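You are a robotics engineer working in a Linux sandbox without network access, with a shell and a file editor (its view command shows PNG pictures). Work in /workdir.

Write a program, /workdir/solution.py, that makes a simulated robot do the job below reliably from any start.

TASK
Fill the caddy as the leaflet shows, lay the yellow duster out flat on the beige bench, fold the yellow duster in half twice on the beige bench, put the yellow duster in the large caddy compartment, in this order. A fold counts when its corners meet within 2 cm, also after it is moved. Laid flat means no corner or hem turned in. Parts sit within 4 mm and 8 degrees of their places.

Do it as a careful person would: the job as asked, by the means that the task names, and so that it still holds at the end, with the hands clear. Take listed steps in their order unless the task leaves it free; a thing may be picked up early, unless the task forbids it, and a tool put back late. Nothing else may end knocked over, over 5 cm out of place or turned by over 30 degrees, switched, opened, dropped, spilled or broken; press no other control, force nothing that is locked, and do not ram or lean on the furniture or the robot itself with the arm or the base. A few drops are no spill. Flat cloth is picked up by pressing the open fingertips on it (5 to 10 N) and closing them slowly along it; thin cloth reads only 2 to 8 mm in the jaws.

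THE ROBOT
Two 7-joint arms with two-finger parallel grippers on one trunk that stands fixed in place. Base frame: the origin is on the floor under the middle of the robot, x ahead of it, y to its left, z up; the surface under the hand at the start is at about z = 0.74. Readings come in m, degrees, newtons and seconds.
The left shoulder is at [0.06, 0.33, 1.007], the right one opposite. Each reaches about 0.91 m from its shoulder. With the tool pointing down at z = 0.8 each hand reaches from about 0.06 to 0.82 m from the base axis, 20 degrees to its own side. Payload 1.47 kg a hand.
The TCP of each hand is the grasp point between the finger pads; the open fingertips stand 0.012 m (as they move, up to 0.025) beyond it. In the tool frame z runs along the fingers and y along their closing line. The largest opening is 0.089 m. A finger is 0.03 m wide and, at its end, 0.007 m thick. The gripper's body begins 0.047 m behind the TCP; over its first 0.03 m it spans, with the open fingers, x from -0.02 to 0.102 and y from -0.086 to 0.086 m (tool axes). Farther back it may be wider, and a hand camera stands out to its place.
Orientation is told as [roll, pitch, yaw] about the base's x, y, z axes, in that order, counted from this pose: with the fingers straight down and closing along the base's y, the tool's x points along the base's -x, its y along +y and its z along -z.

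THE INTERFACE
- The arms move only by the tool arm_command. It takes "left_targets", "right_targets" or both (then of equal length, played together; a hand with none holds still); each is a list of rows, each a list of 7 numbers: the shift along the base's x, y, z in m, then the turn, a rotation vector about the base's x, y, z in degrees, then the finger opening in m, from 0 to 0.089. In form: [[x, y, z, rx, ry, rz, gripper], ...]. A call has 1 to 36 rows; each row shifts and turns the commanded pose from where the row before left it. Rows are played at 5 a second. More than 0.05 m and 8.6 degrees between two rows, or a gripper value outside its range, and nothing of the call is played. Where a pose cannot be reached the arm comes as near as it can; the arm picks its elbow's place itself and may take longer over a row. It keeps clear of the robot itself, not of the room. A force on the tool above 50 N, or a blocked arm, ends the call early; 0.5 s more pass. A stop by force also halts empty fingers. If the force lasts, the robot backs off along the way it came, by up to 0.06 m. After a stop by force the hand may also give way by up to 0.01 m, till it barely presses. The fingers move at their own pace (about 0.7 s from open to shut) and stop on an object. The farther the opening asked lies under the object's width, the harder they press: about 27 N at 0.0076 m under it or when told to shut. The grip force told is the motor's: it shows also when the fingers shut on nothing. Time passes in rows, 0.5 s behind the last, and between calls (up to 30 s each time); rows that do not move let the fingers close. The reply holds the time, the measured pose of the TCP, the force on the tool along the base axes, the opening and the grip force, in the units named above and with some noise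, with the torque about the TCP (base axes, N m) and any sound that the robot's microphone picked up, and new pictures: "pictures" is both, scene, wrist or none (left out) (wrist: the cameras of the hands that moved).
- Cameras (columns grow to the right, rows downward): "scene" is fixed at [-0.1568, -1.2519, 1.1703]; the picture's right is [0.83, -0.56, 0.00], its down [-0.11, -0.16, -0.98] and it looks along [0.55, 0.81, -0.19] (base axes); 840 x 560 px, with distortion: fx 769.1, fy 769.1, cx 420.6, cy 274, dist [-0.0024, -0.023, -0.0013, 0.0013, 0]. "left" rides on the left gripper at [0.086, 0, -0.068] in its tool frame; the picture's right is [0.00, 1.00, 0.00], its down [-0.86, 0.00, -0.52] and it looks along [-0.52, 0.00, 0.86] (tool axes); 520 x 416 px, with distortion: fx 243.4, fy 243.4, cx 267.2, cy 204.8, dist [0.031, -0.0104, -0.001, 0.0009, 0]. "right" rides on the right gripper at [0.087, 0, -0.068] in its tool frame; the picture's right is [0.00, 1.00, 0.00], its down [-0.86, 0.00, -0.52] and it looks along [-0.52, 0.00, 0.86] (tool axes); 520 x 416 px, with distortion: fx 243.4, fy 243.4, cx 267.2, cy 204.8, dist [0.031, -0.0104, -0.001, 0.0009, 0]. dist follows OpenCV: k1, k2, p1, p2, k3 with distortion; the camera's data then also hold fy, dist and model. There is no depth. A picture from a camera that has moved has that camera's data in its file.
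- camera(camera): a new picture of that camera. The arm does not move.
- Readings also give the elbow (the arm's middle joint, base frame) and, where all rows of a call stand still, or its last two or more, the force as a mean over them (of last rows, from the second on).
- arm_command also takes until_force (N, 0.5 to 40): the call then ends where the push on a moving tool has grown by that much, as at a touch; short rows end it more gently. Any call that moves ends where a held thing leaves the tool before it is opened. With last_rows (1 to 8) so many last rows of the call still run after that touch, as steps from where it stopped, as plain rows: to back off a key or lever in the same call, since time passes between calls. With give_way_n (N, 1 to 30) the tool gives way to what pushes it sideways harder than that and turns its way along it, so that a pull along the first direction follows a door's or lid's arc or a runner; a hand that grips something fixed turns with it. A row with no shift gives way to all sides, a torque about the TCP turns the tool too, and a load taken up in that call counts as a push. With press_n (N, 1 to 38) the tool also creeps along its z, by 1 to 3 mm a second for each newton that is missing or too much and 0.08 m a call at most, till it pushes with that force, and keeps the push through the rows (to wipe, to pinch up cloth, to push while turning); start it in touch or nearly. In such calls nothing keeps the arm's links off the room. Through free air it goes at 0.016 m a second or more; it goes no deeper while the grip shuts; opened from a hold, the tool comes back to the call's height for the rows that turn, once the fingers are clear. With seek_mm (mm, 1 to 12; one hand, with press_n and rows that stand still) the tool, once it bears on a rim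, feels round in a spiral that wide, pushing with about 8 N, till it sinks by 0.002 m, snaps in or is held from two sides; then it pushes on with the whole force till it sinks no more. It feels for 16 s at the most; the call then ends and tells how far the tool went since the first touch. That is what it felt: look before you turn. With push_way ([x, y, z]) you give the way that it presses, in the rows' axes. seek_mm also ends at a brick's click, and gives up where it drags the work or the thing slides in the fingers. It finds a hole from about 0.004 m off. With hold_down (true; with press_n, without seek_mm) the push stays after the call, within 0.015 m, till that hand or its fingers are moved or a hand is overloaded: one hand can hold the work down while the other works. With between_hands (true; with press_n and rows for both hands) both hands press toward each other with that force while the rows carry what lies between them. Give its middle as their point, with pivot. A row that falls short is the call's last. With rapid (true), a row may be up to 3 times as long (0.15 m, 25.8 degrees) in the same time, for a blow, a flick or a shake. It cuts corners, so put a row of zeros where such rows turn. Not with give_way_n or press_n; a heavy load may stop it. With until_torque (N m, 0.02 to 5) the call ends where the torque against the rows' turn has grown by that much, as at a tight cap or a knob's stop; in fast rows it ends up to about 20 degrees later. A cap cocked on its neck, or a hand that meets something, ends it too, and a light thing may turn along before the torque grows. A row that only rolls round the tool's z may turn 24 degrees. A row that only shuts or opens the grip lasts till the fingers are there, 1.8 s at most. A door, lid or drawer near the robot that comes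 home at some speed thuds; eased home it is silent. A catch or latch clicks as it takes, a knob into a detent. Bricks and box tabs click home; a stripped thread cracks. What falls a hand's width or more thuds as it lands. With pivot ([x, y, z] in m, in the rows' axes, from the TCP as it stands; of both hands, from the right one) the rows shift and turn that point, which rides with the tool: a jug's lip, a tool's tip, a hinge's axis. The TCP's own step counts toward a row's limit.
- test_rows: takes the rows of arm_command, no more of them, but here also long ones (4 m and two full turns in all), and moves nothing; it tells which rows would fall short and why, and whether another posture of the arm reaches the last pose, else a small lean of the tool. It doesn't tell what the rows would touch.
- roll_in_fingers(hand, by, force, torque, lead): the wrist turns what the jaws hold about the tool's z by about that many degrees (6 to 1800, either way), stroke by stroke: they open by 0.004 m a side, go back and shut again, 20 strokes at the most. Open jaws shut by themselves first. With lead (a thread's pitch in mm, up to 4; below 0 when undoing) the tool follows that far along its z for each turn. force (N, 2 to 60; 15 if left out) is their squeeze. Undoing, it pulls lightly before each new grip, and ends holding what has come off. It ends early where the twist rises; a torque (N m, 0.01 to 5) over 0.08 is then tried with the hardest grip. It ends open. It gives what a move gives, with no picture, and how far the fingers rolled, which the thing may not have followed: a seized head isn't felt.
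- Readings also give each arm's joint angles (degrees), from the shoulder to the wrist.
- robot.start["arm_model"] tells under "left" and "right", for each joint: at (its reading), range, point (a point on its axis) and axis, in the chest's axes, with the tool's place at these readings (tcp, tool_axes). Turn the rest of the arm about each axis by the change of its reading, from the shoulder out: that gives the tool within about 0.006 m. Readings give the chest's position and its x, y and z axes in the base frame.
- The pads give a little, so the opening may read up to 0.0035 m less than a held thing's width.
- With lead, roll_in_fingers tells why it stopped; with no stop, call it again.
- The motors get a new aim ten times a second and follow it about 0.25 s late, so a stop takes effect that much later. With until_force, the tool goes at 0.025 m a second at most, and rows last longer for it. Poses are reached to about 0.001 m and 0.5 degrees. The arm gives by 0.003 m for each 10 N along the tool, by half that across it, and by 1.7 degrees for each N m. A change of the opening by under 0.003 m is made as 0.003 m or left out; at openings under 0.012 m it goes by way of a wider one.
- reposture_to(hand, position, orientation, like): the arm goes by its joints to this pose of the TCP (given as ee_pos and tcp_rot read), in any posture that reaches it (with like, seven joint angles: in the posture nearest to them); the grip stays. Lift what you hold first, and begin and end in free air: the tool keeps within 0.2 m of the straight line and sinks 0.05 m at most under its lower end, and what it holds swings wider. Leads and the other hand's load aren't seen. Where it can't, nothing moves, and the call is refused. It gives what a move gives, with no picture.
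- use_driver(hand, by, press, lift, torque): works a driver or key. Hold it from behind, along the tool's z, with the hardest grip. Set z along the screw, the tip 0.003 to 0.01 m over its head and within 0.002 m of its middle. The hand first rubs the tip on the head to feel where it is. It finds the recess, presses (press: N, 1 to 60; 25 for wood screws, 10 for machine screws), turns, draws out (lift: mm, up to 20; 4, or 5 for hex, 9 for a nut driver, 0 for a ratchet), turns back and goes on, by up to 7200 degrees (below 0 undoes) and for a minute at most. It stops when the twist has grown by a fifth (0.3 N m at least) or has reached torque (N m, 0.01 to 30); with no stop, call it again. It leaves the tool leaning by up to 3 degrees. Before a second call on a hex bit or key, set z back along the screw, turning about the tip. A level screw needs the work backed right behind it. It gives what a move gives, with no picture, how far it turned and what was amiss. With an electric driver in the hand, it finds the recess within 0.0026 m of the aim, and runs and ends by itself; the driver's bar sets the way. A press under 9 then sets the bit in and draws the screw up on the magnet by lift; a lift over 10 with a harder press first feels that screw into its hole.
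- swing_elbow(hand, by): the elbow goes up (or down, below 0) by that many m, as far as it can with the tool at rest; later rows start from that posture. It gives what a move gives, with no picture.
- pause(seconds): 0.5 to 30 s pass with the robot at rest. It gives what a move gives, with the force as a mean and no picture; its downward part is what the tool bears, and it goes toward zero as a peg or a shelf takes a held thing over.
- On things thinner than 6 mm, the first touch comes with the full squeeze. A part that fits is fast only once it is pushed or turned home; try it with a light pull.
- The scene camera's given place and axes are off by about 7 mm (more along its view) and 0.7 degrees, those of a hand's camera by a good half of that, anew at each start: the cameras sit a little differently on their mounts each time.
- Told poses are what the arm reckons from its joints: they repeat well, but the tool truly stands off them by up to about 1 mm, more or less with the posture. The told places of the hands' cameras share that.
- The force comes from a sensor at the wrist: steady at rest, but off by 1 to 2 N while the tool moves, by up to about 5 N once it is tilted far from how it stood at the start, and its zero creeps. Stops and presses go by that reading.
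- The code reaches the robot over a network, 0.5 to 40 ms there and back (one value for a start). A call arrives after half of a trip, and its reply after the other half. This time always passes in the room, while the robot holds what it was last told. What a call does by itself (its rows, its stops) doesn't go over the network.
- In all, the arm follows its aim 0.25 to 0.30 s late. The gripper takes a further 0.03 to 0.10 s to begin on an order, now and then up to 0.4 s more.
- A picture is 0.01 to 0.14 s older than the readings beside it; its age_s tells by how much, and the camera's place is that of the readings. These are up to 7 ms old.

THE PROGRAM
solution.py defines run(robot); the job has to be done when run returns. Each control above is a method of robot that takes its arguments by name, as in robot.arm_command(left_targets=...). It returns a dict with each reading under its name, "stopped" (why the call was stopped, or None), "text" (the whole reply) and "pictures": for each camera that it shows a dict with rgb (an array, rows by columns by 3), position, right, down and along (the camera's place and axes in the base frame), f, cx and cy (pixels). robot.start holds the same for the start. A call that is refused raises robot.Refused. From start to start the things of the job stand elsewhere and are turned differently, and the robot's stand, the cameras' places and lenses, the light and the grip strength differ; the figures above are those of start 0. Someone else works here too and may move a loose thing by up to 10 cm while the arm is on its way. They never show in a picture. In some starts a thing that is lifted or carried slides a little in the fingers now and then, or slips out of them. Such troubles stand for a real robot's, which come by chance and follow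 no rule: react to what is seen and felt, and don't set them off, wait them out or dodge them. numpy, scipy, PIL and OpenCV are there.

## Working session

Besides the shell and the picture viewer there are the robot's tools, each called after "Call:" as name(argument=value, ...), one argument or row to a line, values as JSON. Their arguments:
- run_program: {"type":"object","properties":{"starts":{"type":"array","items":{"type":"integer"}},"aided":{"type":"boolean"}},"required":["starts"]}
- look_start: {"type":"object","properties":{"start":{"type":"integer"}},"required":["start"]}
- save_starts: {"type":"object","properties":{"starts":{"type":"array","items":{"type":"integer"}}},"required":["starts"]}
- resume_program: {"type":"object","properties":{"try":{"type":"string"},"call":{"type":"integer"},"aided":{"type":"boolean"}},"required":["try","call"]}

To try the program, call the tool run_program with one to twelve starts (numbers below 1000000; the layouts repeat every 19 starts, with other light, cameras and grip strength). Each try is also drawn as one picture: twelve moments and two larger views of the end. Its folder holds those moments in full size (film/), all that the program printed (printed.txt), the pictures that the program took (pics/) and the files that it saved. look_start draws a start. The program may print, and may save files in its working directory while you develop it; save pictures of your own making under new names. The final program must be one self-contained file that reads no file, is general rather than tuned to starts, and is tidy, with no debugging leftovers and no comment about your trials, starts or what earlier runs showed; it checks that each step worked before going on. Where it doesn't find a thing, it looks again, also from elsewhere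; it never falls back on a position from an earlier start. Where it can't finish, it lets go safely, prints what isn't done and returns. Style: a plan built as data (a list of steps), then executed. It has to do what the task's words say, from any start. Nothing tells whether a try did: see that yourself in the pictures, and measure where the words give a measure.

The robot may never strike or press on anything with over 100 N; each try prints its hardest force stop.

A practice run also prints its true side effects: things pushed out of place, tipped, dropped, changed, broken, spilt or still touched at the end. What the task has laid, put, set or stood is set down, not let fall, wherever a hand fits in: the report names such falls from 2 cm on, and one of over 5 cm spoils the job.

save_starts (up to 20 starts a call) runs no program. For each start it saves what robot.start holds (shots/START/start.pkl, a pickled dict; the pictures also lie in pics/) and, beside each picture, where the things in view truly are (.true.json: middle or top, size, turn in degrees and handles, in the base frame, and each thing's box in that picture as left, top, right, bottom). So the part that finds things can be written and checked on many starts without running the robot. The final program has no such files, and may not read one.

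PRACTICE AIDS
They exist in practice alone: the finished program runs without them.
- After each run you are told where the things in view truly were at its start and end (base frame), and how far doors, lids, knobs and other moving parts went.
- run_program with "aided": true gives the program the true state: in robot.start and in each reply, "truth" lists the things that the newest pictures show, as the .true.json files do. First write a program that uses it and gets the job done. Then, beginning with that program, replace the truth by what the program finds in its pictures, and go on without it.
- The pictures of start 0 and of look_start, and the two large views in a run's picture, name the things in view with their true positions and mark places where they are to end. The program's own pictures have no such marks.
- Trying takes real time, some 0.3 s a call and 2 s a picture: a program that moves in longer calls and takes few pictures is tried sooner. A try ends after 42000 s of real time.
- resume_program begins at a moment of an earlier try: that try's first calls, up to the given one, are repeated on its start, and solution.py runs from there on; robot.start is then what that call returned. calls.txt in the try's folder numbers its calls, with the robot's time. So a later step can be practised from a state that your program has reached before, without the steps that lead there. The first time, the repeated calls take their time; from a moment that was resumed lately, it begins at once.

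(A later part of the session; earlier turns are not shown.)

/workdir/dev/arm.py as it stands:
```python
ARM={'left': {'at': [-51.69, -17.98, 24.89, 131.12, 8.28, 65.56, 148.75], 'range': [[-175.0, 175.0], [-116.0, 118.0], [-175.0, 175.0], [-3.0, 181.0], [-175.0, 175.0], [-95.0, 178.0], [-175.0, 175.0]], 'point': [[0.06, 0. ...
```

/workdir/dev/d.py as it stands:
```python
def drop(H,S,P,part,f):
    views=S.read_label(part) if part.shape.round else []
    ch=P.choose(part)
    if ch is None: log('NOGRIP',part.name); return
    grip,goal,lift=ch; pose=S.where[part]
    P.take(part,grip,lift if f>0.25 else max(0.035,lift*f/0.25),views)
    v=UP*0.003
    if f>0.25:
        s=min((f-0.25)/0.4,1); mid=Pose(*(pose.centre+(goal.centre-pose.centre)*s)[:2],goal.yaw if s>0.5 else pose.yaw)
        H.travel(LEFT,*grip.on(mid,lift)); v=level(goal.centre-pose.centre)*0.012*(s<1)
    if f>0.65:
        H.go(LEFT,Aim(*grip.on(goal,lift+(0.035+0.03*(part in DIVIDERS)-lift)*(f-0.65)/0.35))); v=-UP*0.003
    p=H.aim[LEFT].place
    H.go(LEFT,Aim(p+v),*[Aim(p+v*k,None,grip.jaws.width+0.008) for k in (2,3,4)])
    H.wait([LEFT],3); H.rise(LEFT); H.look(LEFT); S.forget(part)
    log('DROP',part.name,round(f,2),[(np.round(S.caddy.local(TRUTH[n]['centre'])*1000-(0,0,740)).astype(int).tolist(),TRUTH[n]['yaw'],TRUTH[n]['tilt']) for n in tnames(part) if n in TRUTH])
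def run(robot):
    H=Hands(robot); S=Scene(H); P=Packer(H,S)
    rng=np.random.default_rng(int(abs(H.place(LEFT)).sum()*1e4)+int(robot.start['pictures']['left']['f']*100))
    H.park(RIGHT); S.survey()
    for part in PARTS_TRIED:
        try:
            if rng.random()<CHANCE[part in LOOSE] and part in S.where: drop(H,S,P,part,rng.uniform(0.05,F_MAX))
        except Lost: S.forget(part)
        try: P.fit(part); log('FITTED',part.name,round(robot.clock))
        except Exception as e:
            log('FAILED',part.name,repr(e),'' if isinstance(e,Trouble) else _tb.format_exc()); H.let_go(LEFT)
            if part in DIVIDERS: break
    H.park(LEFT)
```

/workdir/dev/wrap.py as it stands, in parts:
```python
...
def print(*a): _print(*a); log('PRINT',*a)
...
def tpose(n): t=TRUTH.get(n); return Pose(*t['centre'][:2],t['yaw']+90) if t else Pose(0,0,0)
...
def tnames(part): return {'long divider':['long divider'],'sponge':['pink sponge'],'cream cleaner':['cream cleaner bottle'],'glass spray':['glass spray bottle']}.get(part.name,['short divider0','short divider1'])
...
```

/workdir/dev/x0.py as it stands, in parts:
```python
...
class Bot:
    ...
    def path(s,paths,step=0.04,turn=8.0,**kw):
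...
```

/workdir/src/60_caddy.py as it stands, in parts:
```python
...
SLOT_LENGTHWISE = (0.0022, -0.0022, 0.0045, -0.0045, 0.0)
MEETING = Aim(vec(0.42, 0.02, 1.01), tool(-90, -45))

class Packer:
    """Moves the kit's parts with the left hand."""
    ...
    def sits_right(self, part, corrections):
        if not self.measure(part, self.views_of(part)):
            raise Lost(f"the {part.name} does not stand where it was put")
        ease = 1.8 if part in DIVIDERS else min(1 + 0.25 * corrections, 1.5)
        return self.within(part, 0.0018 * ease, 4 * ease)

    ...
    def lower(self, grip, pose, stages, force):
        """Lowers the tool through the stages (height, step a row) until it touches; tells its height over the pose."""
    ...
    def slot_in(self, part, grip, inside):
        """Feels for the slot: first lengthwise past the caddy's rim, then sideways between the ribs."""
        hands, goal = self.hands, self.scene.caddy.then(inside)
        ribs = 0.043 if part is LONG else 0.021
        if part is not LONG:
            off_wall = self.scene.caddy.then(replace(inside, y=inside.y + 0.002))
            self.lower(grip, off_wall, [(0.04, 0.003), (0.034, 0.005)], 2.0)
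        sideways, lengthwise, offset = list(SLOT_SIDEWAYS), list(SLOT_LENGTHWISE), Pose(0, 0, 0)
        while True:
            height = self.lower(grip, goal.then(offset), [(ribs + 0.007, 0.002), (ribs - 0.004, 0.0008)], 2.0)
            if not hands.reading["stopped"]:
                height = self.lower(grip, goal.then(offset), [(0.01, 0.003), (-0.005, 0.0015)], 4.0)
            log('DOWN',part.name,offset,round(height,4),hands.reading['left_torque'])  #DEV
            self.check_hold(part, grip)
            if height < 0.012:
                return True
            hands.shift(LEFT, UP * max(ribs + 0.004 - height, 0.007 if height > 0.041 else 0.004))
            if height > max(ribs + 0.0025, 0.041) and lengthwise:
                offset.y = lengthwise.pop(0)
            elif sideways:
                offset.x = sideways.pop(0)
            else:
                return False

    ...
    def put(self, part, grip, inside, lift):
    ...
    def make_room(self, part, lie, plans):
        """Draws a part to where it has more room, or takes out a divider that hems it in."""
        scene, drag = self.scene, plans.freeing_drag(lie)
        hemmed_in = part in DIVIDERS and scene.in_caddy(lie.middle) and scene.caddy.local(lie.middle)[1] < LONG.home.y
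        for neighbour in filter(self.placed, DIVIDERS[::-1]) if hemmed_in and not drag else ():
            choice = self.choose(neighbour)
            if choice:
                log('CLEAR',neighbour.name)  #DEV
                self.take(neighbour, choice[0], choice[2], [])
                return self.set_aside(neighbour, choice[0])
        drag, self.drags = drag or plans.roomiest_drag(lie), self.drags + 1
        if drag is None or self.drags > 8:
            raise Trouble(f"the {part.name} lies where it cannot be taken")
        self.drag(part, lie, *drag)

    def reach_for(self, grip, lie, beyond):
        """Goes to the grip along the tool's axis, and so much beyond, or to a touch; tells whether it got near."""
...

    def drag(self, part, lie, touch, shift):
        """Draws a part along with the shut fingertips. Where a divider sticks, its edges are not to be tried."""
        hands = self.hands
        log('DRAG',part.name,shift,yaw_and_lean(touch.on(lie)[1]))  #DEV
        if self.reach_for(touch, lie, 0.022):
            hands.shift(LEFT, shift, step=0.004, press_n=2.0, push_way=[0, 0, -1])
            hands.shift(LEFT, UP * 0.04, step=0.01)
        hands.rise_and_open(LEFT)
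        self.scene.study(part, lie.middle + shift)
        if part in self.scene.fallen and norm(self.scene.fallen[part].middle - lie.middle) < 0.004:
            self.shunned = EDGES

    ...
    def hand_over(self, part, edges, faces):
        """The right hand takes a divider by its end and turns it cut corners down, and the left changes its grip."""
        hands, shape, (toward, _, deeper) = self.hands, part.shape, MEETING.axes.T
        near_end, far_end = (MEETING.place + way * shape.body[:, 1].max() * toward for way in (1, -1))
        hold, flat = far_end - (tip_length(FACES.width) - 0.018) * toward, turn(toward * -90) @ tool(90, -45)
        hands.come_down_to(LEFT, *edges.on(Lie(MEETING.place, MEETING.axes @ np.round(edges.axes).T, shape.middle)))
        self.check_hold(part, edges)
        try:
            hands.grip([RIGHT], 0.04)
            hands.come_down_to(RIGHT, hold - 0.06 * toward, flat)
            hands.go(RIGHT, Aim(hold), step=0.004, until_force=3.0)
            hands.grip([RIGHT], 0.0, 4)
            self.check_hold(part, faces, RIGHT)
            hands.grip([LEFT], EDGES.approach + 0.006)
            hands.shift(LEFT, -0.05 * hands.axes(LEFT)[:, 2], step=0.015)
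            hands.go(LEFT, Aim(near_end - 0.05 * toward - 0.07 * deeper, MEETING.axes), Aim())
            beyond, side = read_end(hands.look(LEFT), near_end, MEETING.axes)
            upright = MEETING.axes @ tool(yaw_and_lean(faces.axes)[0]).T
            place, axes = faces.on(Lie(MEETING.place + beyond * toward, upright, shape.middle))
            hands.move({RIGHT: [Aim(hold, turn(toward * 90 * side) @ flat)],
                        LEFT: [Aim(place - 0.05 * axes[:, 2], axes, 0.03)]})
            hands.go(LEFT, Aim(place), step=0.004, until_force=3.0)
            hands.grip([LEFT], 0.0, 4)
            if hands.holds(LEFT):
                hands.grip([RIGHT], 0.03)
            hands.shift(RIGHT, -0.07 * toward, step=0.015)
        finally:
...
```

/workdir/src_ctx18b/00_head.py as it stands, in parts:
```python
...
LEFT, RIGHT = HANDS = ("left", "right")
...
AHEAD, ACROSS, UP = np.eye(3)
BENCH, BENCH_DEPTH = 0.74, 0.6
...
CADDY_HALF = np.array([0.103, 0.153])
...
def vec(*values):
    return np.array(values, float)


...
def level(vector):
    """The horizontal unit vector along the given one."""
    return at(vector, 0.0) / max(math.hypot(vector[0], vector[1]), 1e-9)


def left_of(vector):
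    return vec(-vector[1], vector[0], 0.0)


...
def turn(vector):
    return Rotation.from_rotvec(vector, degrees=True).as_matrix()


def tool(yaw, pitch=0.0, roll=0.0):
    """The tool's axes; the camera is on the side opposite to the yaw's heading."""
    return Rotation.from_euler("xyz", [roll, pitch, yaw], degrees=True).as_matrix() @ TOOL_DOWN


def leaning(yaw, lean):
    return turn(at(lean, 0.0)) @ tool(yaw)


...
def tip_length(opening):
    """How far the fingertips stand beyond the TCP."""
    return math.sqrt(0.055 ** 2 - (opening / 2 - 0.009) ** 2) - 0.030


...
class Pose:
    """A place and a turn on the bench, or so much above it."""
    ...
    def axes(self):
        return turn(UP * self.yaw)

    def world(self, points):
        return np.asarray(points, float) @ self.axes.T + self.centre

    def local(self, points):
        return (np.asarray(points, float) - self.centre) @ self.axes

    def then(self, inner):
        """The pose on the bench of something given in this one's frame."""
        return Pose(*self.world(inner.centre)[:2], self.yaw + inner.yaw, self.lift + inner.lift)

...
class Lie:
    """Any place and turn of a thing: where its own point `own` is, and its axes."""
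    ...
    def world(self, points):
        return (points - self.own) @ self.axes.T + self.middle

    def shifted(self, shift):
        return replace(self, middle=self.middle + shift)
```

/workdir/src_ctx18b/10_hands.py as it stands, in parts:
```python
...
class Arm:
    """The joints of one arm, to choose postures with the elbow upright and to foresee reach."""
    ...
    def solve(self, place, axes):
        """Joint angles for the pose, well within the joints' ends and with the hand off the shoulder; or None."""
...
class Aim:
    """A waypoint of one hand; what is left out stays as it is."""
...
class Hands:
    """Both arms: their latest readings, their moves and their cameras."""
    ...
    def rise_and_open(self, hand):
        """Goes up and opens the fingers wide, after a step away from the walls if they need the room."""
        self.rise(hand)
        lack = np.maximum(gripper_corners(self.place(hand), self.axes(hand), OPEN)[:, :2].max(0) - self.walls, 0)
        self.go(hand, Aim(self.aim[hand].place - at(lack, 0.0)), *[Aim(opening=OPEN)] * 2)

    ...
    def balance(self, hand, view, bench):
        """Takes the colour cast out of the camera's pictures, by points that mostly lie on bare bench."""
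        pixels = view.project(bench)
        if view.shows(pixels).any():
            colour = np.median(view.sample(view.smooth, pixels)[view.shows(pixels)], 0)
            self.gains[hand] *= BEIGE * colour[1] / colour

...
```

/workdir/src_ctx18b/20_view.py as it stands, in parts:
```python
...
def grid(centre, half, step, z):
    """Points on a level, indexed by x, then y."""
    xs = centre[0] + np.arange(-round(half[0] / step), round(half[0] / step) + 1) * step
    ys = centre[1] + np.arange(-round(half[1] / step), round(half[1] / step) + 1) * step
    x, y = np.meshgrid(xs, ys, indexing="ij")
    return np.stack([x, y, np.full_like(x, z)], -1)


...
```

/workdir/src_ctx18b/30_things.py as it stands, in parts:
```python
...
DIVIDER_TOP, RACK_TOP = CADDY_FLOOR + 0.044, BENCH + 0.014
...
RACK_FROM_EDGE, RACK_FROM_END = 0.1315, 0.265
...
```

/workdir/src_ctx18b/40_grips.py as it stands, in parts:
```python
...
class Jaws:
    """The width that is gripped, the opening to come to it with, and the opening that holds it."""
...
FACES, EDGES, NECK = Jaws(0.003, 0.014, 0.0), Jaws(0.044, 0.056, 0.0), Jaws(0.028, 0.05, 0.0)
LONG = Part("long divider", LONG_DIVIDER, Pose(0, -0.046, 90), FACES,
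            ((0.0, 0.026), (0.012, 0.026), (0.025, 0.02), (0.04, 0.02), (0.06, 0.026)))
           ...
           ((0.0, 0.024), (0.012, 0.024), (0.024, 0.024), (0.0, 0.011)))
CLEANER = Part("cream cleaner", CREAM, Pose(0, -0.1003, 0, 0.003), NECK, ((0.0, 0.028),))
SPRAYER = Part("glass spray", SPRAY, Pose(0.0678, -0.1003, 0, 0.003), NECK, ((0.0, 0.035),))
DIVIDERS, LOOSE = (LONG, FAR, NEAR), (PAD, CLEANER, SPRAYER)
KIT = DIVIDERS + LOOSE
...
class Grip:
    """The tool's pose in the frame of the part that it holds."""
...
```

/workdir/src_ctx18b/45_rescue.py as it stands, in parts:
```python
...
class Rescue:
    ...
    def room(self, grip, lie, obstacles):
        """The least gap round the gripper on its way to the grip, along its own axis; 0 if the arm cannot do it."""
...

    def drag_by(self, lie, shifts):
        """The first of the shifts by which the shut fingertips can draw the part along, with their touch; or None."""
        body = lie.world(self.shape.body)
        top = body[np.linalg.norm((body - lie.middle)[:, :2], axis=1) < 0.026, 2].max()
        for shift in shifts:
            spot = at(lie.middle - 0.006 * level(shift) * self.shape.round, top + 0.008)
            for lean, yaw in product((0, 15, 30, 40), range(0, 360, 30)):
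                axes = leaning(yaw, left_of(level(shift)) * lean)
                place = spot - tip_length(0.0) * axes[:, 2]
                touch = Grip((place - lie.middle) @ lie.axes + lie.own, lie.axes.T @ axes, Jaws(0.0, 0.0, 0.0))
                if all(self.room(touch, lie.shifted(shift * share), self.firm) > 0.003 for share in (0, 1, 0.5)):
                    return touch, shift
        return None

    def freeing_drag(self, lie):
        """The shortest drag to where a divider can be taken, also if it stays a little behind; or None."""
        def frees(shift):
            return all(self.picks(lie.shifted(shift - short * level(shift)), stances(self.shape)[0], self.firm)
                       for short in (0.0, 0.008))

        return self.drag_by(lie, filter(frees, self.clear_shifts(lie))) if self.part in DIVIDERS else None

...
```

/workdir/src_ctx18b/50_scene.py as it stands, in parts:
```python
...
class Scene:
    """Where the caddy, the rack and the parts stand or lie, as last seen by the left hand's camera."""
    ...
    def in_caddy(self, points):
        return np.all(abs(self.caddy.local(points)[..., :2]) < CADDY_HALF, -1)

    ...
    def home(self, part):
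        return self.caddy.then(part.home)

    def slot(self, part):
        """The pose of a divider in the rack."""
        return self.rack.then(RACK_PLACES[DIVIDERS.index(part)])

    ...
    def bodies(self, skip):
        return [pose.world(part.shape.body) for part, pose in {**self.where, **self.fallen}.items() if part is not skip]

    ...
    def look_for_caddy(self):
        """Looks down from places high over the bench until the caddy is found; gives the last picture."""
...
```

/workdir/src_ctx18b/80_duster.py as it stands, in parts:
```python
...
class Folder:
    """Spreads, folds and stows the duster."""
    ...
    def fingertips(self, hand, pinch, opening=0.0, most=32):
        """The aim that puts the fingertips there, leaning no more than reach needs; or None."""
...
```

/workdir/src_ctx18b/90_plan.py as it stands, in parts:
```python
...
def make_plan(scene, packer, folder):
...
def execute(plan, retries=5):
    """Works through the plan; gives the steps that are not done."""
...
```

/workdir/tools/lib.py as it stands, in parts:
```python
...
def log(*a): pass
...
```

```bash
cd /workdir && cat > /tmp/e.py <<'EOF'
import sys; sys.path.insert(0,'tools'); from sub import sub
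sub('40_grips.py',("NECK, ((0.0, 0.028),))","NECK, ((0.0, 0.025),))"),("NECK, ((0.0, 0.035),))","NECK, ((0.0, 0.031),))"))
sub('60_caddy.py',
("""                height = self.lower(grip, goal.then(offset), [(0.01, 0.003), (-0.005, 0.0015)], 4.0)
""","""                height = self.lower(grip, goal.then(offset), [(0.01, 0.003), (-0.005, 0.0015)], 4.0)
                if height > 0.004:
                    height = self.lower(grip, goal.then(offset), [(0.0, 0.001)], 10.0)
"""),
("            if height < 0.012:\n","            if height < 0.016:\n"),
("MEETING = Aim(vec(0.42, 0.02, 1.01), tool(-90, -45))","MEETING_FROM_EDGE, MEETING_AXES = vec(0.17, 0.02, 1.01), tool(-90, -45)"),
("""        hands, shape, (toward, _, deeper) = self.hands, part.shape, MEETING.axes.T
        near_end, far_end = (MEETING.place + way""","""        hands, shape, (toward, _, deeper) = self.hands, part.shape, MEETING_AXES.T
        meeting = MEETING_FROM_EDGE + AHEAD * self.scene.edge
        near_end, far_end = (meeting + way"""),
("Lie(MEETING.place, MEETING.axes @","Lie(meeting, MEETING_AXES @"),
("0.07 * deeper, MEETING.axes)","0.07 * deeper, MEETING_AXES)"),
("near_end, MEETING.axes)","near_end, MEETING_AXES)"),
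("upright = MEETING.axes @","upright = MEETING_AXES @"),
("Lie(MEETING.place + beyond","Lie(meeting + beyond"),
("scene, drag = self.scene, plans.freeing_drag(lie)","scene, drag = self.scene, plans.push_along(lie) or plans.freeing_drag(lie)"),
('''    def drag(self, part, lie, touch, shift):
        """Draws a part along with the shut fingertips. Where a divider sticks, its edges are not to be tried."""
''','''    def drag(self, part, lie, touch, shift, from_behind=False):
        """Draws or pushes a part along with the shut fingertips. Where a divider sticks, its edges are not to be tried."""
'''),
("""        if self.reach_for(touch, lie, 0.022):
            hands.shift(LEFT, shift, step=0.004, press_n=2.0, push_way=[0, 0, -1])
""","""        if self.reach_for(touch, lie, 0.0 if from_behind else 0.022):
            guard = {"until_force": 3.0} if from_behind else {"press_n": 2.0, "push_way": [0, 0, -1]}
            hands.shift(LEFT, shift, step=0.004, **guard)
"""))
sub('45_rescue.py',
('''    def drag_by(self, lie, shifts):
''','''    def touch_at(self, lie, spot, axes, shift, gap):
        """The shut fingertips at the spot, if the gripper keeps that gap to everything along the shift; or None."""
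        place = spot - tip_length(0.0) * axes[:, 2]
        touch = Grip((place - lie.middle) @ lie.axes + lie.own, lie.axes.T @ axes, Jaws(0.0, 0.0, 0.0))
        clear = all(self.room(touch, lie.shifted(shift * share), self.firm) > gap for share in (0, 1, 0.5, 0.25, 0.75))
        return touch if clear else None

    def drag_by(self, lie, shifts):
'''),
('''                axes = leaning(yaw, left_of(level(shift)) * lean)
                place = spot - tip_length(0.0) * axes[:, 2]
                touch = Grip((place - lie.middle) @ lie.axes + lie.own, lie.axes.T @ axes, Jaws(0.0, 0.0, 0.0))
                if all(self.room(touch, lie.shifted(shift * share), self.firm) > 0.003 for share in (0, 1, 0.5)):
                    return touch, shift
        return None
''','''                touch = self.touch_at(lie, spot, leaning(yaw, left_of(level(shift)) * lean), shift, 0.003)
                if touch:
                    return touch, shift
        return None

    def push_along(self, lie):
        """For a divider down between the rack and the caddy: a push on its end that takes it past a corner; or None."""
        caddy, body = self.scene.caddy, self.scene.caddy.local(lie.world(self.shape.body))
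        upper = body[body[:, 2] > RACK_TOP + 0.006]
        if not (self.part in DIVIDERS and len(upper) and body[:, 2].min() < RACK_TOP - 0.004
                and abs(body[:, 0] + CADDY_HALF[0] + 0.02).max() < 0.03 and abs(body[:, 1]).min() < CADDY_HALF[1]):
            return None
        x = min(upper[:, 0].mean(), -CADDY_HALF[0] - 0.0175)
        for side, lean, yaw in product((-1, 1), (0, 15, -15, 30, -30), (180, 0)):
            ends = side * body[:, 1]
            shift = caddy.axes[:, 1] * side * max(CADDY_HALF[1] + 0.075 - ends.max(), 0.06)
            spot = caddy.world((x, side * (ends.min() - 0.022), RACK_TOP + 0.003))
            touch = self.touch_at(lie, spot, tool(caddy.yaw + yaw, roll=lean), shift, 0.001)
            swept = np.concatenate([caddy.world(body) + shift * share for share in (0.25, 0.5, 0.75, 1)])
            others = np.concatenate([points for points in self.scene.bodies(self.part)])
            if touch and cKDTree(swept).query(others[~self.scene.in_caddy(others)])[0].min(initial=1.0) > 0.005:
                return touch, shift, True
        return None
'''))
EOF
python /tmp/e.py; cat dev/r.py dev/w.py; grep -n "sight_caddy\|slot_in" runs/110_start589/log.txt | head -5 | cut -c1-200; grep -n "#11[2-5] " runs/110_start586/log.txt | cut -c1-200
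```

```text
def run(robot):
    H,S,F=tscene(robot,Pose(0.711,0.426,-3),Pose(0.5615,0.41,0)); H.aim[LEFT].opening=0.0
    def w(t): log('W',t,H.width(LEFT),H.squeeze(LEFT),H.force(LEFT))
    w('start')
    for o in (0,0,0.004,0,0.008,0,0.014,0,0.02,0,0.03,0):
        H.grip([LEFT],o,3); w(o)
    peek(H,'gripped'); H.look(LEFT)
    over=0.025; held=Pose(S.edge-over,H.place(LEFT)[1],0)
    for x, height, tilt in ((0.01, 0.05, 35), (0.05, 0.12, 20), (0.09, 0.3, 10)):
        H.go(LEFT,edgewise(held, over + x, height, tilt),step=0.025); peek(H,'lift'); H.look(LEFT); w('lift')
_wts=Folder.way_to_slide
def _right(self,start,goal):
    old=self.reaches; self.reaches=lambda aims,hand=LEFT: hand==RIGHT and old(aims,hand)
    try: return _wts(self,start,goal)
    except Trouble:
        self.reaches=old; return _wts(self,start,goal)
    finally: self.reaches=old
Folder.way_to_slide=_right
_car=Folder.carrying
def _tilted(self,side,way,most):
    far=max(x for x,_,_ in way)
    return _car(self,side,[(x,h,t+(9 if most==25 else 15)*(x>far-0.04)) for x,h,t in way],most)
Folder.carrying=_tilted
def run(robot):
    H=Hands(robot); S=Scene(H); F=Folder(H,S)
    H.park(RIGHT)
    S.survey(); log('MOUNT',H.mount[LEFT].tolist())
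    S.where={p:q for p,q in S.where.items() if q.y>S.caddy.y-0.2}
    log('SPOT',F.work_spot())
    print(execute(make_plan(S,Packer(H,S),F)[7:],1))
53:  #39 51s/55 sight_caddy<put<fit l:[0.6754 0.2097 0.8753] [ 0.1  0. 179.9] F[ 0.2 -0.2 -0.6] T[ 0.05 0.03 -0.01] w0.0029 j[11, 35, 0, 83, 0, 62, 11]
54:  #40 camera left sight_caddy<put<fit
57:  #42 53s/58 lower<slot_in<sink l:[0.676 0.2097 0.8534] [ 0.1  0. 179.9] F[ 0.5 -0.2 -0.3] T[0.04 0.07 0. ] w0.0029 j[11, 37, 0, 84, 0, 59, 11]
58:  #43 59s/65 lower<slot_in<sink l:[0.6758 0.2097 0.8243] [ 0.1  0. 179.9] F[ 0.3 -0.7 -0.6] T[ 0.1  0.02 -0.04] w0.0029 j[11, 39, 0, 86, 0, 55, 11]
59:  #44 59s/67 lower<slot_in<sink l:[0.6758 0.2097 0.8244] [ 0.1  0. 179.9] F[ 0.3 -0.3 -0.4] T[ 0.04 0.03 -0.04] w0.0029 j[11, 39, 0, 86, 0, 55, 11]
152:  #112 139s/155 travel<fit<execute l:[0.4365 0.5051 0.8754] [ 0.  -0.4 -91.3] F[ 3.5 -7.5 -1.4] T[ 0.7  0.35 -0.04] w0.0 j[-29, -3, 4, 136, 1, 47, 63] heard: thud stopped (left hand): the held thi
155:  #113 140s/156 rise<rise_and_open<hunt l:[0.4317 0.5162 0.9503] [ 0.  0. -90.1] F[ 0.2 0.1 -0.7] T[-0.02 0.02 0.01] w0.0 j[-29, -9, 2, 130, 0, 59, 63]
156:  #114 142s/157 rise_and_open<hunt<fit l:[0.4318 0.5164 0.9505] [ 0.  0. -90.1] F[ 0.1 -0.1 0. ] T[0.01 0.  0.01] w0.0887 j[-29, -9, 2, 130, 0, 60, 63]
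157:  #115 146s/160 travel<look_from<look_around l:[0.4895 0.36  1.018 ] [-0.1 9.9 74.3] F[0. 0.1 0.3] T[-0.01 0.  0. ] w0.0887 j[-8, -6, -1, 115, 9, 75, -117]
```

```bash
cd /workdir && python - <<'EOF'
import re
s=open('src/45_rescue.py').read()
a=s.index("        x = min(upper[:, 0].mean()"); b=s.index("    def freeing_drag")
s=s[:a]+'''        others = np.concatenate(self.scene.bodies(self.part))
        others = others[~self.scene.in_caddy(others) & (abs(caddy.local(others)[:, 1]) > CADDY_HALF[1] - 0.02)]
        for side, yaw, lean in product((-1, 1), (180, 90, 270, 0), (0, 15, -15, 30, -30)):
            ends, x = side * body[:, 1], -CADDY_HALF[0] - (0.0135 if yaw % 180 else 0.0175)
            shift = caddy.axes[:, 1] * side * max(CADDY_HALF[1] + 0.075 - ends.max(), 0.06)
            spot = caddy.world((min(x, upper[:, 0].mean() + 0.005), side * (ends.min() - 0.025), RACK_TOP + 0.003))
            touch = self.touch_at(lie, spot, leaning(caddy.yaw + yaw, AHEAD * lean), shift, 0.001)
            swept = cKDTree(np.concatenate([caddy.world(body) + shift * share for share in (0.25, 0.5, 0.75, 1)]))
            if touch and swept.query(others)[0].min(initial=1.0) > 0.005:
                return touch, shift, True
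        return None

'''+s[b:]
open('src/45_rescue.py','w').write(s)
EOF
cat > tools/res.py <<'EOF'
"""res.py RUN FIRST LAST : dev file that resumes the caddy's filling at part FIRST (forgotten) up to LAST"""
import sys,re
run,a,b=sys.argv[1],int(sys.argv[2]),int(sys.argv[3])
l=[l for l in open(f'/workdir/runs/{run}/log.txt') if l.startswith('MOUNT')][0]
m,c,r=re.match(r'MOUNT (\[.*\]) (\(.*\)) (\(.*\))',l).groups()
open('/workdir/dev/q.py','w').write(f'''
def rscene(robot,look=True):
    H=Hands(robot); S=Scene(H); P=Packer(H,S); H.mount[LEFT][:]={m}
    S.caddy,S.rack=[Pose(x/1000,y/1000,t) for x,y,t in ({c},{r})]
    H.walls = vec(S.edge + BENCH_DEPTH, S.rack.y + RACK_FROM_END + 0.015)
    if look:
        H.rise_and_open(LEFT); v=S.look_for_caddy(); H.balance(LEFT, v, S.caddy.world(grid((-0.02, -0.22), (0.12, 0.05), 0.005, BENCH)))
        for k,p in enumerate(KIT):
            if k!={a}: S.where[p]=S.home(p) if k<{a} else S.slot(p) if k<3 else tpose(tnames(p)[0])
    return H,S,P
def run(robot):
    H,S,P=rscene(robot)
    print(execute(make_plan(S,P,Folder(H,S))[{a+1}:{b+2}],1))
''')
EOF
python tools/res.py 110_start586 2 2 && tools/b.sh dev/q.py
```

```text
(no output)
```

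Call:
resume_program(
  try="110_start586",
  call=112,
  aided=true,
)

```text
start 586: the program ran to its end; ended at 540 s after 228 calls; force stops 0; side effects: none; picture: runs/118_start586/film.png
truly, at the start (base frame, m): caddy middle [0.52, 0.51, 0.765], turned -90.0 degrees; long divider middle [0.344, 0.51, 0.765], turned -90.0 degrees; short divider middle [0.379, 0.576, 0.765], turned -90.0 degrees; short divider middle [0.379, 0.444, 0.765], turned -90.0 degrees; glass spray bottle middle [0.271, 0.252, 0.816], turned 86.0 degrees; cream cleaner bottle middle [0.278, 0.668, 0.811], turned -139.0 degrees; pink sponge middle [0.374, 0.703, 0.77], turned 97.0 degrees; yellow duster middle [0.469, 0.072, 0.756], its own corners [[0.544, 0.152, 0.741], [0.591, 0.053, 0.741], [0.354, 0.055, 0.743], [0.44, 0.182, 0.741]], 38% lying open; beige bench top [0.53, -0.18, 0.74], turned -90.0 degrees; large caddy compartment top [0.52, 0.564, 0.743], turned -90.0 degrees
truly, at the end (base frame, m): caddy middle [0.534, 0.507, 0.765], turned -88.0 degrees; long divider middle [0.535, 0.461, 0.766], turned -178.0 degrees; short divider middle [0.503, 0.404, 0.766], turned 92.0 degrees; short divider middle [0.571, 0.406, 0.766], turned -88.0 degrees; glass spray bottle middle [0.271, 0.252, 0.816], turned 86.0 degrees; cream cleaner bottle middle [0.278, 0.668, 0.811], turned -139.0 degrees; pink sponge middle [0.374, 0.703, 0.77], turned 97.0 degrees; yellow duster middle [0.469, 0.072, 0.756], its own corners [[0.544, 0.152, 0.741], [0.591, 0.053, 0.741], [0.354, 0.055, 0.743], [0.44, 0.182, 0.741]], 38% lying open; beige bench top [0.53, -0.18, 0.74], turned -90.0 degrees; large caddy compartment top [0.533, 0.56, 0.743], turned -88.0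 degrees; leaflet middle [0.736, 0.511, 0.873], turned -89.0 degrees; folded blue t-shirt middle [0.38, -0.86, 0.771], turned -89.0 degrees; folded blue t-shirt middle [0.39, -0.856, 0.75], turned -91.0 degrees
Looking again: the near short divider is not in the hand.
[]
```

```bash
cd /workdir && cat > tools/rl.sh <<'EOF'
#!/bin/bash
# rl.sh TRY : the rescue's story
grep -v '^  #' /workdir/runs/$1/log.txt | grep -vE '^(caddy|follow (sponge|cream|glass)|calib|MOUNT|LOAD|label)' | sed -E 's/ short divider//g; s/stopped in row.*/stop/; s/array//g; s/([0-9]\.[0-9]{3})[0-9]+/\1/g; s/  +/ /g; s/Jaws\(width=/J(/; s/, approach[^)]*//' | cut -c1-150
EOF
chmod +x tools/rl.sh; tools/rl.sh 118_start586 | head -60
```

```text
STEP put the near in its place
follow near 6 0.36 (378.8,579.0,0.01) (28.2,-15.0,-0.01)
LOCATE 16 0.7 [0.405 0.563 0.761 ] 173
LOCATE 40 0.76 [0.408 0.563 0.760] 166
STUDY near at [0.408 0.564 0.761] err [ 1. -0.1 -0.2] tilt 166/23
follow near 11 0.32 (410.7,566.6,178.83,z11) (3.7,2.6,-178.83)
DRAG near [ 0.000 -0.233 -0. ] (-179.904, ([15., 0., 0.]))
REACH -0.001 None
LOCATE 161 0.99 [0.410 0.361 0.750] 71
STUDY near at [0.411 0.361 0.75 ] err [ 1.5 -1.9 0.5] tilt 71/64
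DRAG near [ 0.001 -0.06 -0. ] (-178.988, ([ 0., -0., 0.]))
REACH 0.000 None
LOCATE 163 0.99 [0.411 0.351 0.748 ] 102
STUDY near at [0.411 0.351 0.748] err [ 1.1 -1.7 -0. ] tilt 102/70
RESCUE near J(0.044) [ 0.026 -0.017 0.765 ] (86.265, ([-12.045 , -11.212, 0. ])) None 0.0
REACH -0.002 stop
INHAND near gripped [-4. -0.7 4.7] yaw 169 tilt 90 w 0.0 21.8 BIG
LOST near [0.404 0.333 0.862] 0.0 22.2
PRINT Looking again: the near is not in the hand.
follow near 6 0.36 (379.7,578.3,0.09) (32.9,-224.4,1.91)
LOCATE 198 1.0 [0.414 0.354 0.743] 90
LOCATE 359 1.0 [0.413 0.353 0.742] 88
STUDY near at [0.414 0.353 0.742] err [ 0.7 -0.9 1.3] tilt 88/90
DRAG near [ 0.000 -0.008 0. ] (180.0, ([-0., 0., 0.]))
REACH -0.007 stop
LOCATE 167 1.0 [0.412 0.349 0.744] 88
STUDY near at [0.413 0.349 0.744] err [-0.4 -1.7 3.4] tilt 88/90
DRAG near [-0.019 -0.034 0. ] (30.000, ([-0., 0., 0.]))
REACH -0.007 stop
LOCATE 178 1.0 [0.402 0.325 0.742] 94
STUDY near at [0.403 0.325 0.742] err [0.9 0.1 1.1] tilt 94/90
RESCUE near J(0.044) [ 0.026 -0.017 0.765 ] (88.879, ([-14.997, 0.290, 0. ])) None 0.0
REACH -0.003 stop
INHAND near gripped [-1. 0.5 -2. ] yaw 47 tilt 87 w 0.044 27.1 BIG
INHAND near lifted [-0.6 0.2 -1.9] yaw 134 tilt 87 w 0.044 27.7 BIG
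CUT 38.5 -1.0 16.9 -21.6
INHAND near handed [-1.2 -0.2 0.6] yaw 180 tilt 45 w 0.002 24.3 BIG
DOWN near (0.0,0.0,0.00) 0.001 [0.01, -0.03, 0.02]
INHAND near down [-1.3 -0.6 0.5] yaw -180 tilt 0 w 0.002 24.4 
follow near 3 1.0 (503.7,404.3,1.78) (-0.7,-0.3,-179.78)
SITS near (-0.3,-0.2,0.02) true (-0.6,-0.9,-180.00)
PRINT []
```

```bash
cd /workdir && python - <<'EOF'
import sys; sys.path.insert(0,'tools'); from sub import sub
sub('45_rescue.py',("max(CADDY_HALF[1] + 0.075 - ends.max(), 0.06)","max(CADDY_HALF[1] + 0.175 - np.ptp(ends) / 2 - ends.max(), 0.06)"))
EOF
python tools/res.py 110_start589 0 0 && cat >> dev/q.py <<'EOF'
def run(robot):
    H,S,P=rscene(robot,False); H.aim[LEFT].opening=0.0
    g=Grip(vec(0,-0.012,0.7855),tool(90),FACES)
    P.put(LONG,g,LONG.home,0.09); print(P.sits_right(LONG,0))
EOF
tools/b.sh dev/q.py; cat > /tmp/a.py <<'EOF'
exec(open('tools/lib.py').read()); exec(open('dev/arm.py').read())
A={h:Arm(h,ARM[h],vec(0,0,1.0072)) for h in HANDS}
toward,_,deeper=MEETING_AXES.T; print(toward,deeper)
for edge in (0.21,0.23,0.28,0.33,0.38,0.43,0.45):
  for half in (0.0485,0.0995):
    m=MEETING_FROM_EDGE+AHEAD*edge; near,far=m+half*toward,m-half*toward
    hold,flat=far-(tip_length(0.003)-0.018)*toward,turn(toward*-90)@tool(90,-45)
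    T=[(RIGHT,hold-0.06*toward,flat),(RIGHT,hold,flat),(RIGHT,hold,turn(toward*90)@flat),(RIGHT,hold,turn(toward*-90)@flat),(LEFT,near-0.05*toward-0.07*deeper,MEETING_AXES),(LEFT,m,tool(-90,-60)),(LEFT,m,tool(-90,-30)),(LEFT,m,tool(-90,-75))]
    print(edge,half,[None if (j:=A[h].solve(p,a)) is None else np.round(j[3:]).astype(int).tolist() for h,p,a in T])
EOF
python /tmp/a.py
```

```text
[-0.      0.7071 -0.7071] [ 0.     -0.7071 -0.7071]
0.21 0.0485 [[135, 48, 63, 2], [138, 51, 52, 1], [138, 51, 52, 91], [138, 51, 52, -89], [139, 50, 61, 88], [145, 76, 54, 65], [135, 33, 50, 106], None]
0.21 0.0995 [[131, 46, 73, 2], [135, 48, 62, 2], [135, 48, 62, 92], [135, 48, 62, -88], [144, 51, 62, 79], [145, 76, 54, 65], [135, 33, 50, 106], None]
0.23 0.0485 [[132, 48, 64, 1], [134, 52, 53, -1], [134, 52, 53, 89], [134, 52, 53, -91], [136, 50, 61, 86], [142, 76, 56, 64], [132, 33, 50, 104], None]
0.23 0.0995 [[127, 46, 73, 0], [132, 48, 62, 0], [132, 48, 62, 90], [132, 48, 62, -90], [140, 51, 62, 78], [142, 76, 56, 64], [132, 33, 50, 104], None]
0.28 0.0485 [[123, 48, 65, -2], [126, 52, 56, -3], [126, 52, 56, 87], [126, 52, 56, -93], [127, 50, 62, 84], [133, 74, 58, 63], [123, 34, 52, 101], [136, 89, 69, 49]]
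0.28 0.0995 [[119, 46, 73, -2], [123, 49, 64, -2], [123, 49, 64, 88], [123, 49, 64, -92], [131, 51, 63, 76], [133, 74, 58, 63], [123, 34, 52, 101], [136, 89, 69, 49]]
0.33 0.0485 [[113, 48, 67, -3], [116, 51, 58, -4], [116, 51, 58, 86], [116, 51, 58, -94], [117, 50, 64, 83], [123, 72, 60, 64], [114, 33, 55, 99], [126, 87, 71, 50]]
0.33 0.0995 [[109, 46, 74, -3], [114, 48, 65, -3], [114, 48, 65, 87], [114, 48, 65, -93], [122, 51, 64, 76], [123, 72, 60, 64], [114, 33, 55, 99], [126, 87, 71, 50]]
0.38 0.0485 [[103, 48, 69, -3], [105, 50, 61, -4], [105, 50, 61, 86], [105, 50, 61, -94], [106, 49, 66, 83], [113, 71, 63, 65], [103, 33, 58, 98], [115, 85, 72, 53]]
0.38 0.0995 [[99, 46, 76, -2], [103, 48, 68, -3], [103, 48, 68, 87], [103, 48, 68, -93], [111, 50, 66, 76], [113, 71, 63, 65], [103, 33, 58, 98], [115, 85, 72, 53]]
0.43 0.0485 [[90, 47, 72, -2], [93, 49, 64, -3], [93, 49, 64, 87], [93, 49, 64, -93], [94, 48, 69, 84], [101, 69, 65, 68], [90, 32, 62, 98], [103, 83, 73, 56]]
0.43 0.0995 [[86, 46, 78, -1], [91, 47, 70, -2], [91, 47, 70, 88], [91, 47, 70, -92], [99, 49, 68, 78], [101, 69, 65, 68], [90, 32, 62, 98], [103, 83, 73, 56]]
0.45 0.0485 [[85, 47, 73, -2], [88, 48, 66, -3], [88, 48, 66, 87], [88, 48, 66, -93], [89, 48, 70, 85], [96, 68, 66, 69], [85, 31, 64, 98], [98, 83, 74, 57]]
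0.45 0.0995 [[80, 46, 80, -1], [85, 47, 72, -2], [85, 47, 72, 88], [85, 47, 72, -92], [94, 49, 69, 79], [96, 68, 66, 69], [85, 31, 64, 98], [98, 83, 74, 57]]
```

Call:
resume_program(
  try="110_start589",
  call=40,
  aided=true,
)

```text
start 589: the program ran to its end; ended at 86 s after 23 calls; force stops 0; side effects: none; picture: runs/119_start589/film.png
truly, at the start (base frame, m): caddy middle [0.663, 0.256, 0.765], turned -90.0 degrees; long divider middle [0.494, 0.26, 0.765], turned -90.0 degrees; short divider middle [0.529, 0.326, 0.765], turned -90.0 degrees; short divider middle [0.529, 0.194, 0.765], turned -90.0 degrees; glass spray bottle middle [0.418, 0.305, 0.816], turned 104.0 degrees; cream cleaner bottle middle [0.545, 0.462, 0.811], turned -123.0 degrees; pink sponge middle [0.414, 0.115, 0.77], turned 27.0 degrees; yellow duster middle [0.604, -0.171, 0.756], its own corners [[0.657, -0.09, 0.742], [0.719, -0.166, 0.741], [0.494, -0.203, 0.741], [0.604, -0.07, 0.745]], 33% lying open; beige bench top [0.68, -0.43, 0.74], turned -90.0 degrees; large caddy compartment top [0.663, 0.31, 0.743], turned -90.0 degrees
truly, at the end (base frame, m): caddy middle [0.663, 0.256, 0.765], turned -90.0 degrees; long divider middle [0.663, 0.21, 0.766], turned 0.0 degrees; short divider middle [0.529, 0.326, 0.765], turned -90.0 degrees; short divider middle [0.529, 0.194, 0.765], turned -90.0 degrees; glass spray bottle middle [0.418, 0.305, 0.816], turned 104.0 degrees; cream cleaner bottle middle [0.545, 0.462, 0.811], turned -123.0 degrees; pink sponge middle [0.414, 0.115, 0.77], turned 27.0 degrees; yellow duster middle [0.604, -0.171, 0.756], its own corners [[0.657, -0.09, 0.742], [0.719, -0.166, 0.741], [0.494, -0.203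, 0.741], [0.604, -0.07, 0.745]], 33% lying open; beige bench top [0.68, -0.43, 0.74], turned -90.0 degrees; large caddy compartment top [0.663, 0.31, 0.743], turned -90.0 degrees; leaflet middle [0.885, 0.236, 0.873], turned -89.0 degrees
True
```

```bash
cd /workdir && tools/rl.sh 119_start589 | head; grep 'slot_in' runs/119_start589/log.txt | cut -c1-150
```

```text
DOWN long divider (0.0,0.0,0.00) 0.004 [0.05, 0.47, -0.01]
INHAND long divider down [-1.3 -0.4 4. ] yaw 0 tilt 0 w 0.002 24.6 BIG
follow long divider 3 0.99 (663.3,209.9,90.10) (0.1,0.3,-0.10)
SITS long divider (-0.1,-0.4,0.19) true (-0.0,-0.0,0.00)
PRINT True
  #4 54s/4 lower<slot_in<sink l:[0.6763 0.2092 0.8536] [ -0.4  0.2 179.4] F[ 0.5 -0.1 -0.3] T[0.02 0.07 0.01] w0.0029 j[11, 37, 0, 84, 0, 59, 11]
  #5 60s/10 lower<slot_in<sink l:[0.6763 0.2097 0.8244] [ -0.3  0.1 179.5] F[ 0. -0.5 -0.2] T[ 0.05 -0.01 0.02] w0.0029 j[11, 39, 0, 85, 0, 55, 11]
  #6 60s/11 lower<slot_in<sink l:[0.6764 0.2099 0.8244] [ 0.1  0. 179.9] F[-0.1 0.1 -0.3] T[ 0.03 -0.02 -0.04] w0.0029 j[11, 39, 0, 85, 0, 56, 11]
  #7 63s/14 lower<slot_in<sink l:[0.6755 0.2099 0.8061] [ 0.1 -0.2 179.9] F[-0.4 -0.2 -0.8] T[ 0.06 0.06 -0.04] w0.0029 j[11, 41, 0, 86, 0, 54, 11] st
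  #8 63s/15 lower<slot_in<sink l:[0.6758 0.2097 0.8068] [ 0.1 -0.1 179.9] F[ 0.2 -0.4 -0.8] T[ 0.07 0.1 -0.01] w0.0029 j[11, 41, 0, 86, 0, 54, 11]
  #9 68s/21 lower<slot_in<sink l:[0.6765 0.2097 0.7904] [ 0.2 -0.4 179.9] F[-0.7 0.  7.6] T[ 0.05 0.47 -0.01] w0.0029 j[11, 42, 0, 86, 0, 52, 11]
```

```bash
cd /workdir && sed -i 's/vec(0.17, 0.02, 1.01)/vec(0.19, 0.02, 1.01)/' src/60_caddy.py && cat dev/k.py; sed -i 's/\*0.012\*(s<1)/*(0.004+0.02*(f*37%1))*(s<1)/' dev/d.py; echo 'PARTS_TRIED,CHANCE,F_MAX=DIVIDERS,(1.0,0),0.75' > dev/k.py; sed -i 's/rng.uniform(0.05,F_MAX)/rng.uniform(0.18,F_MAX)/' dev/d.py; tools/b.sh dev/d.py dev/k.py
```

```text
PARTS_TRIED=DIVIDERS; CHANCE=(0.6,0.7); F_MAX=0.9
```

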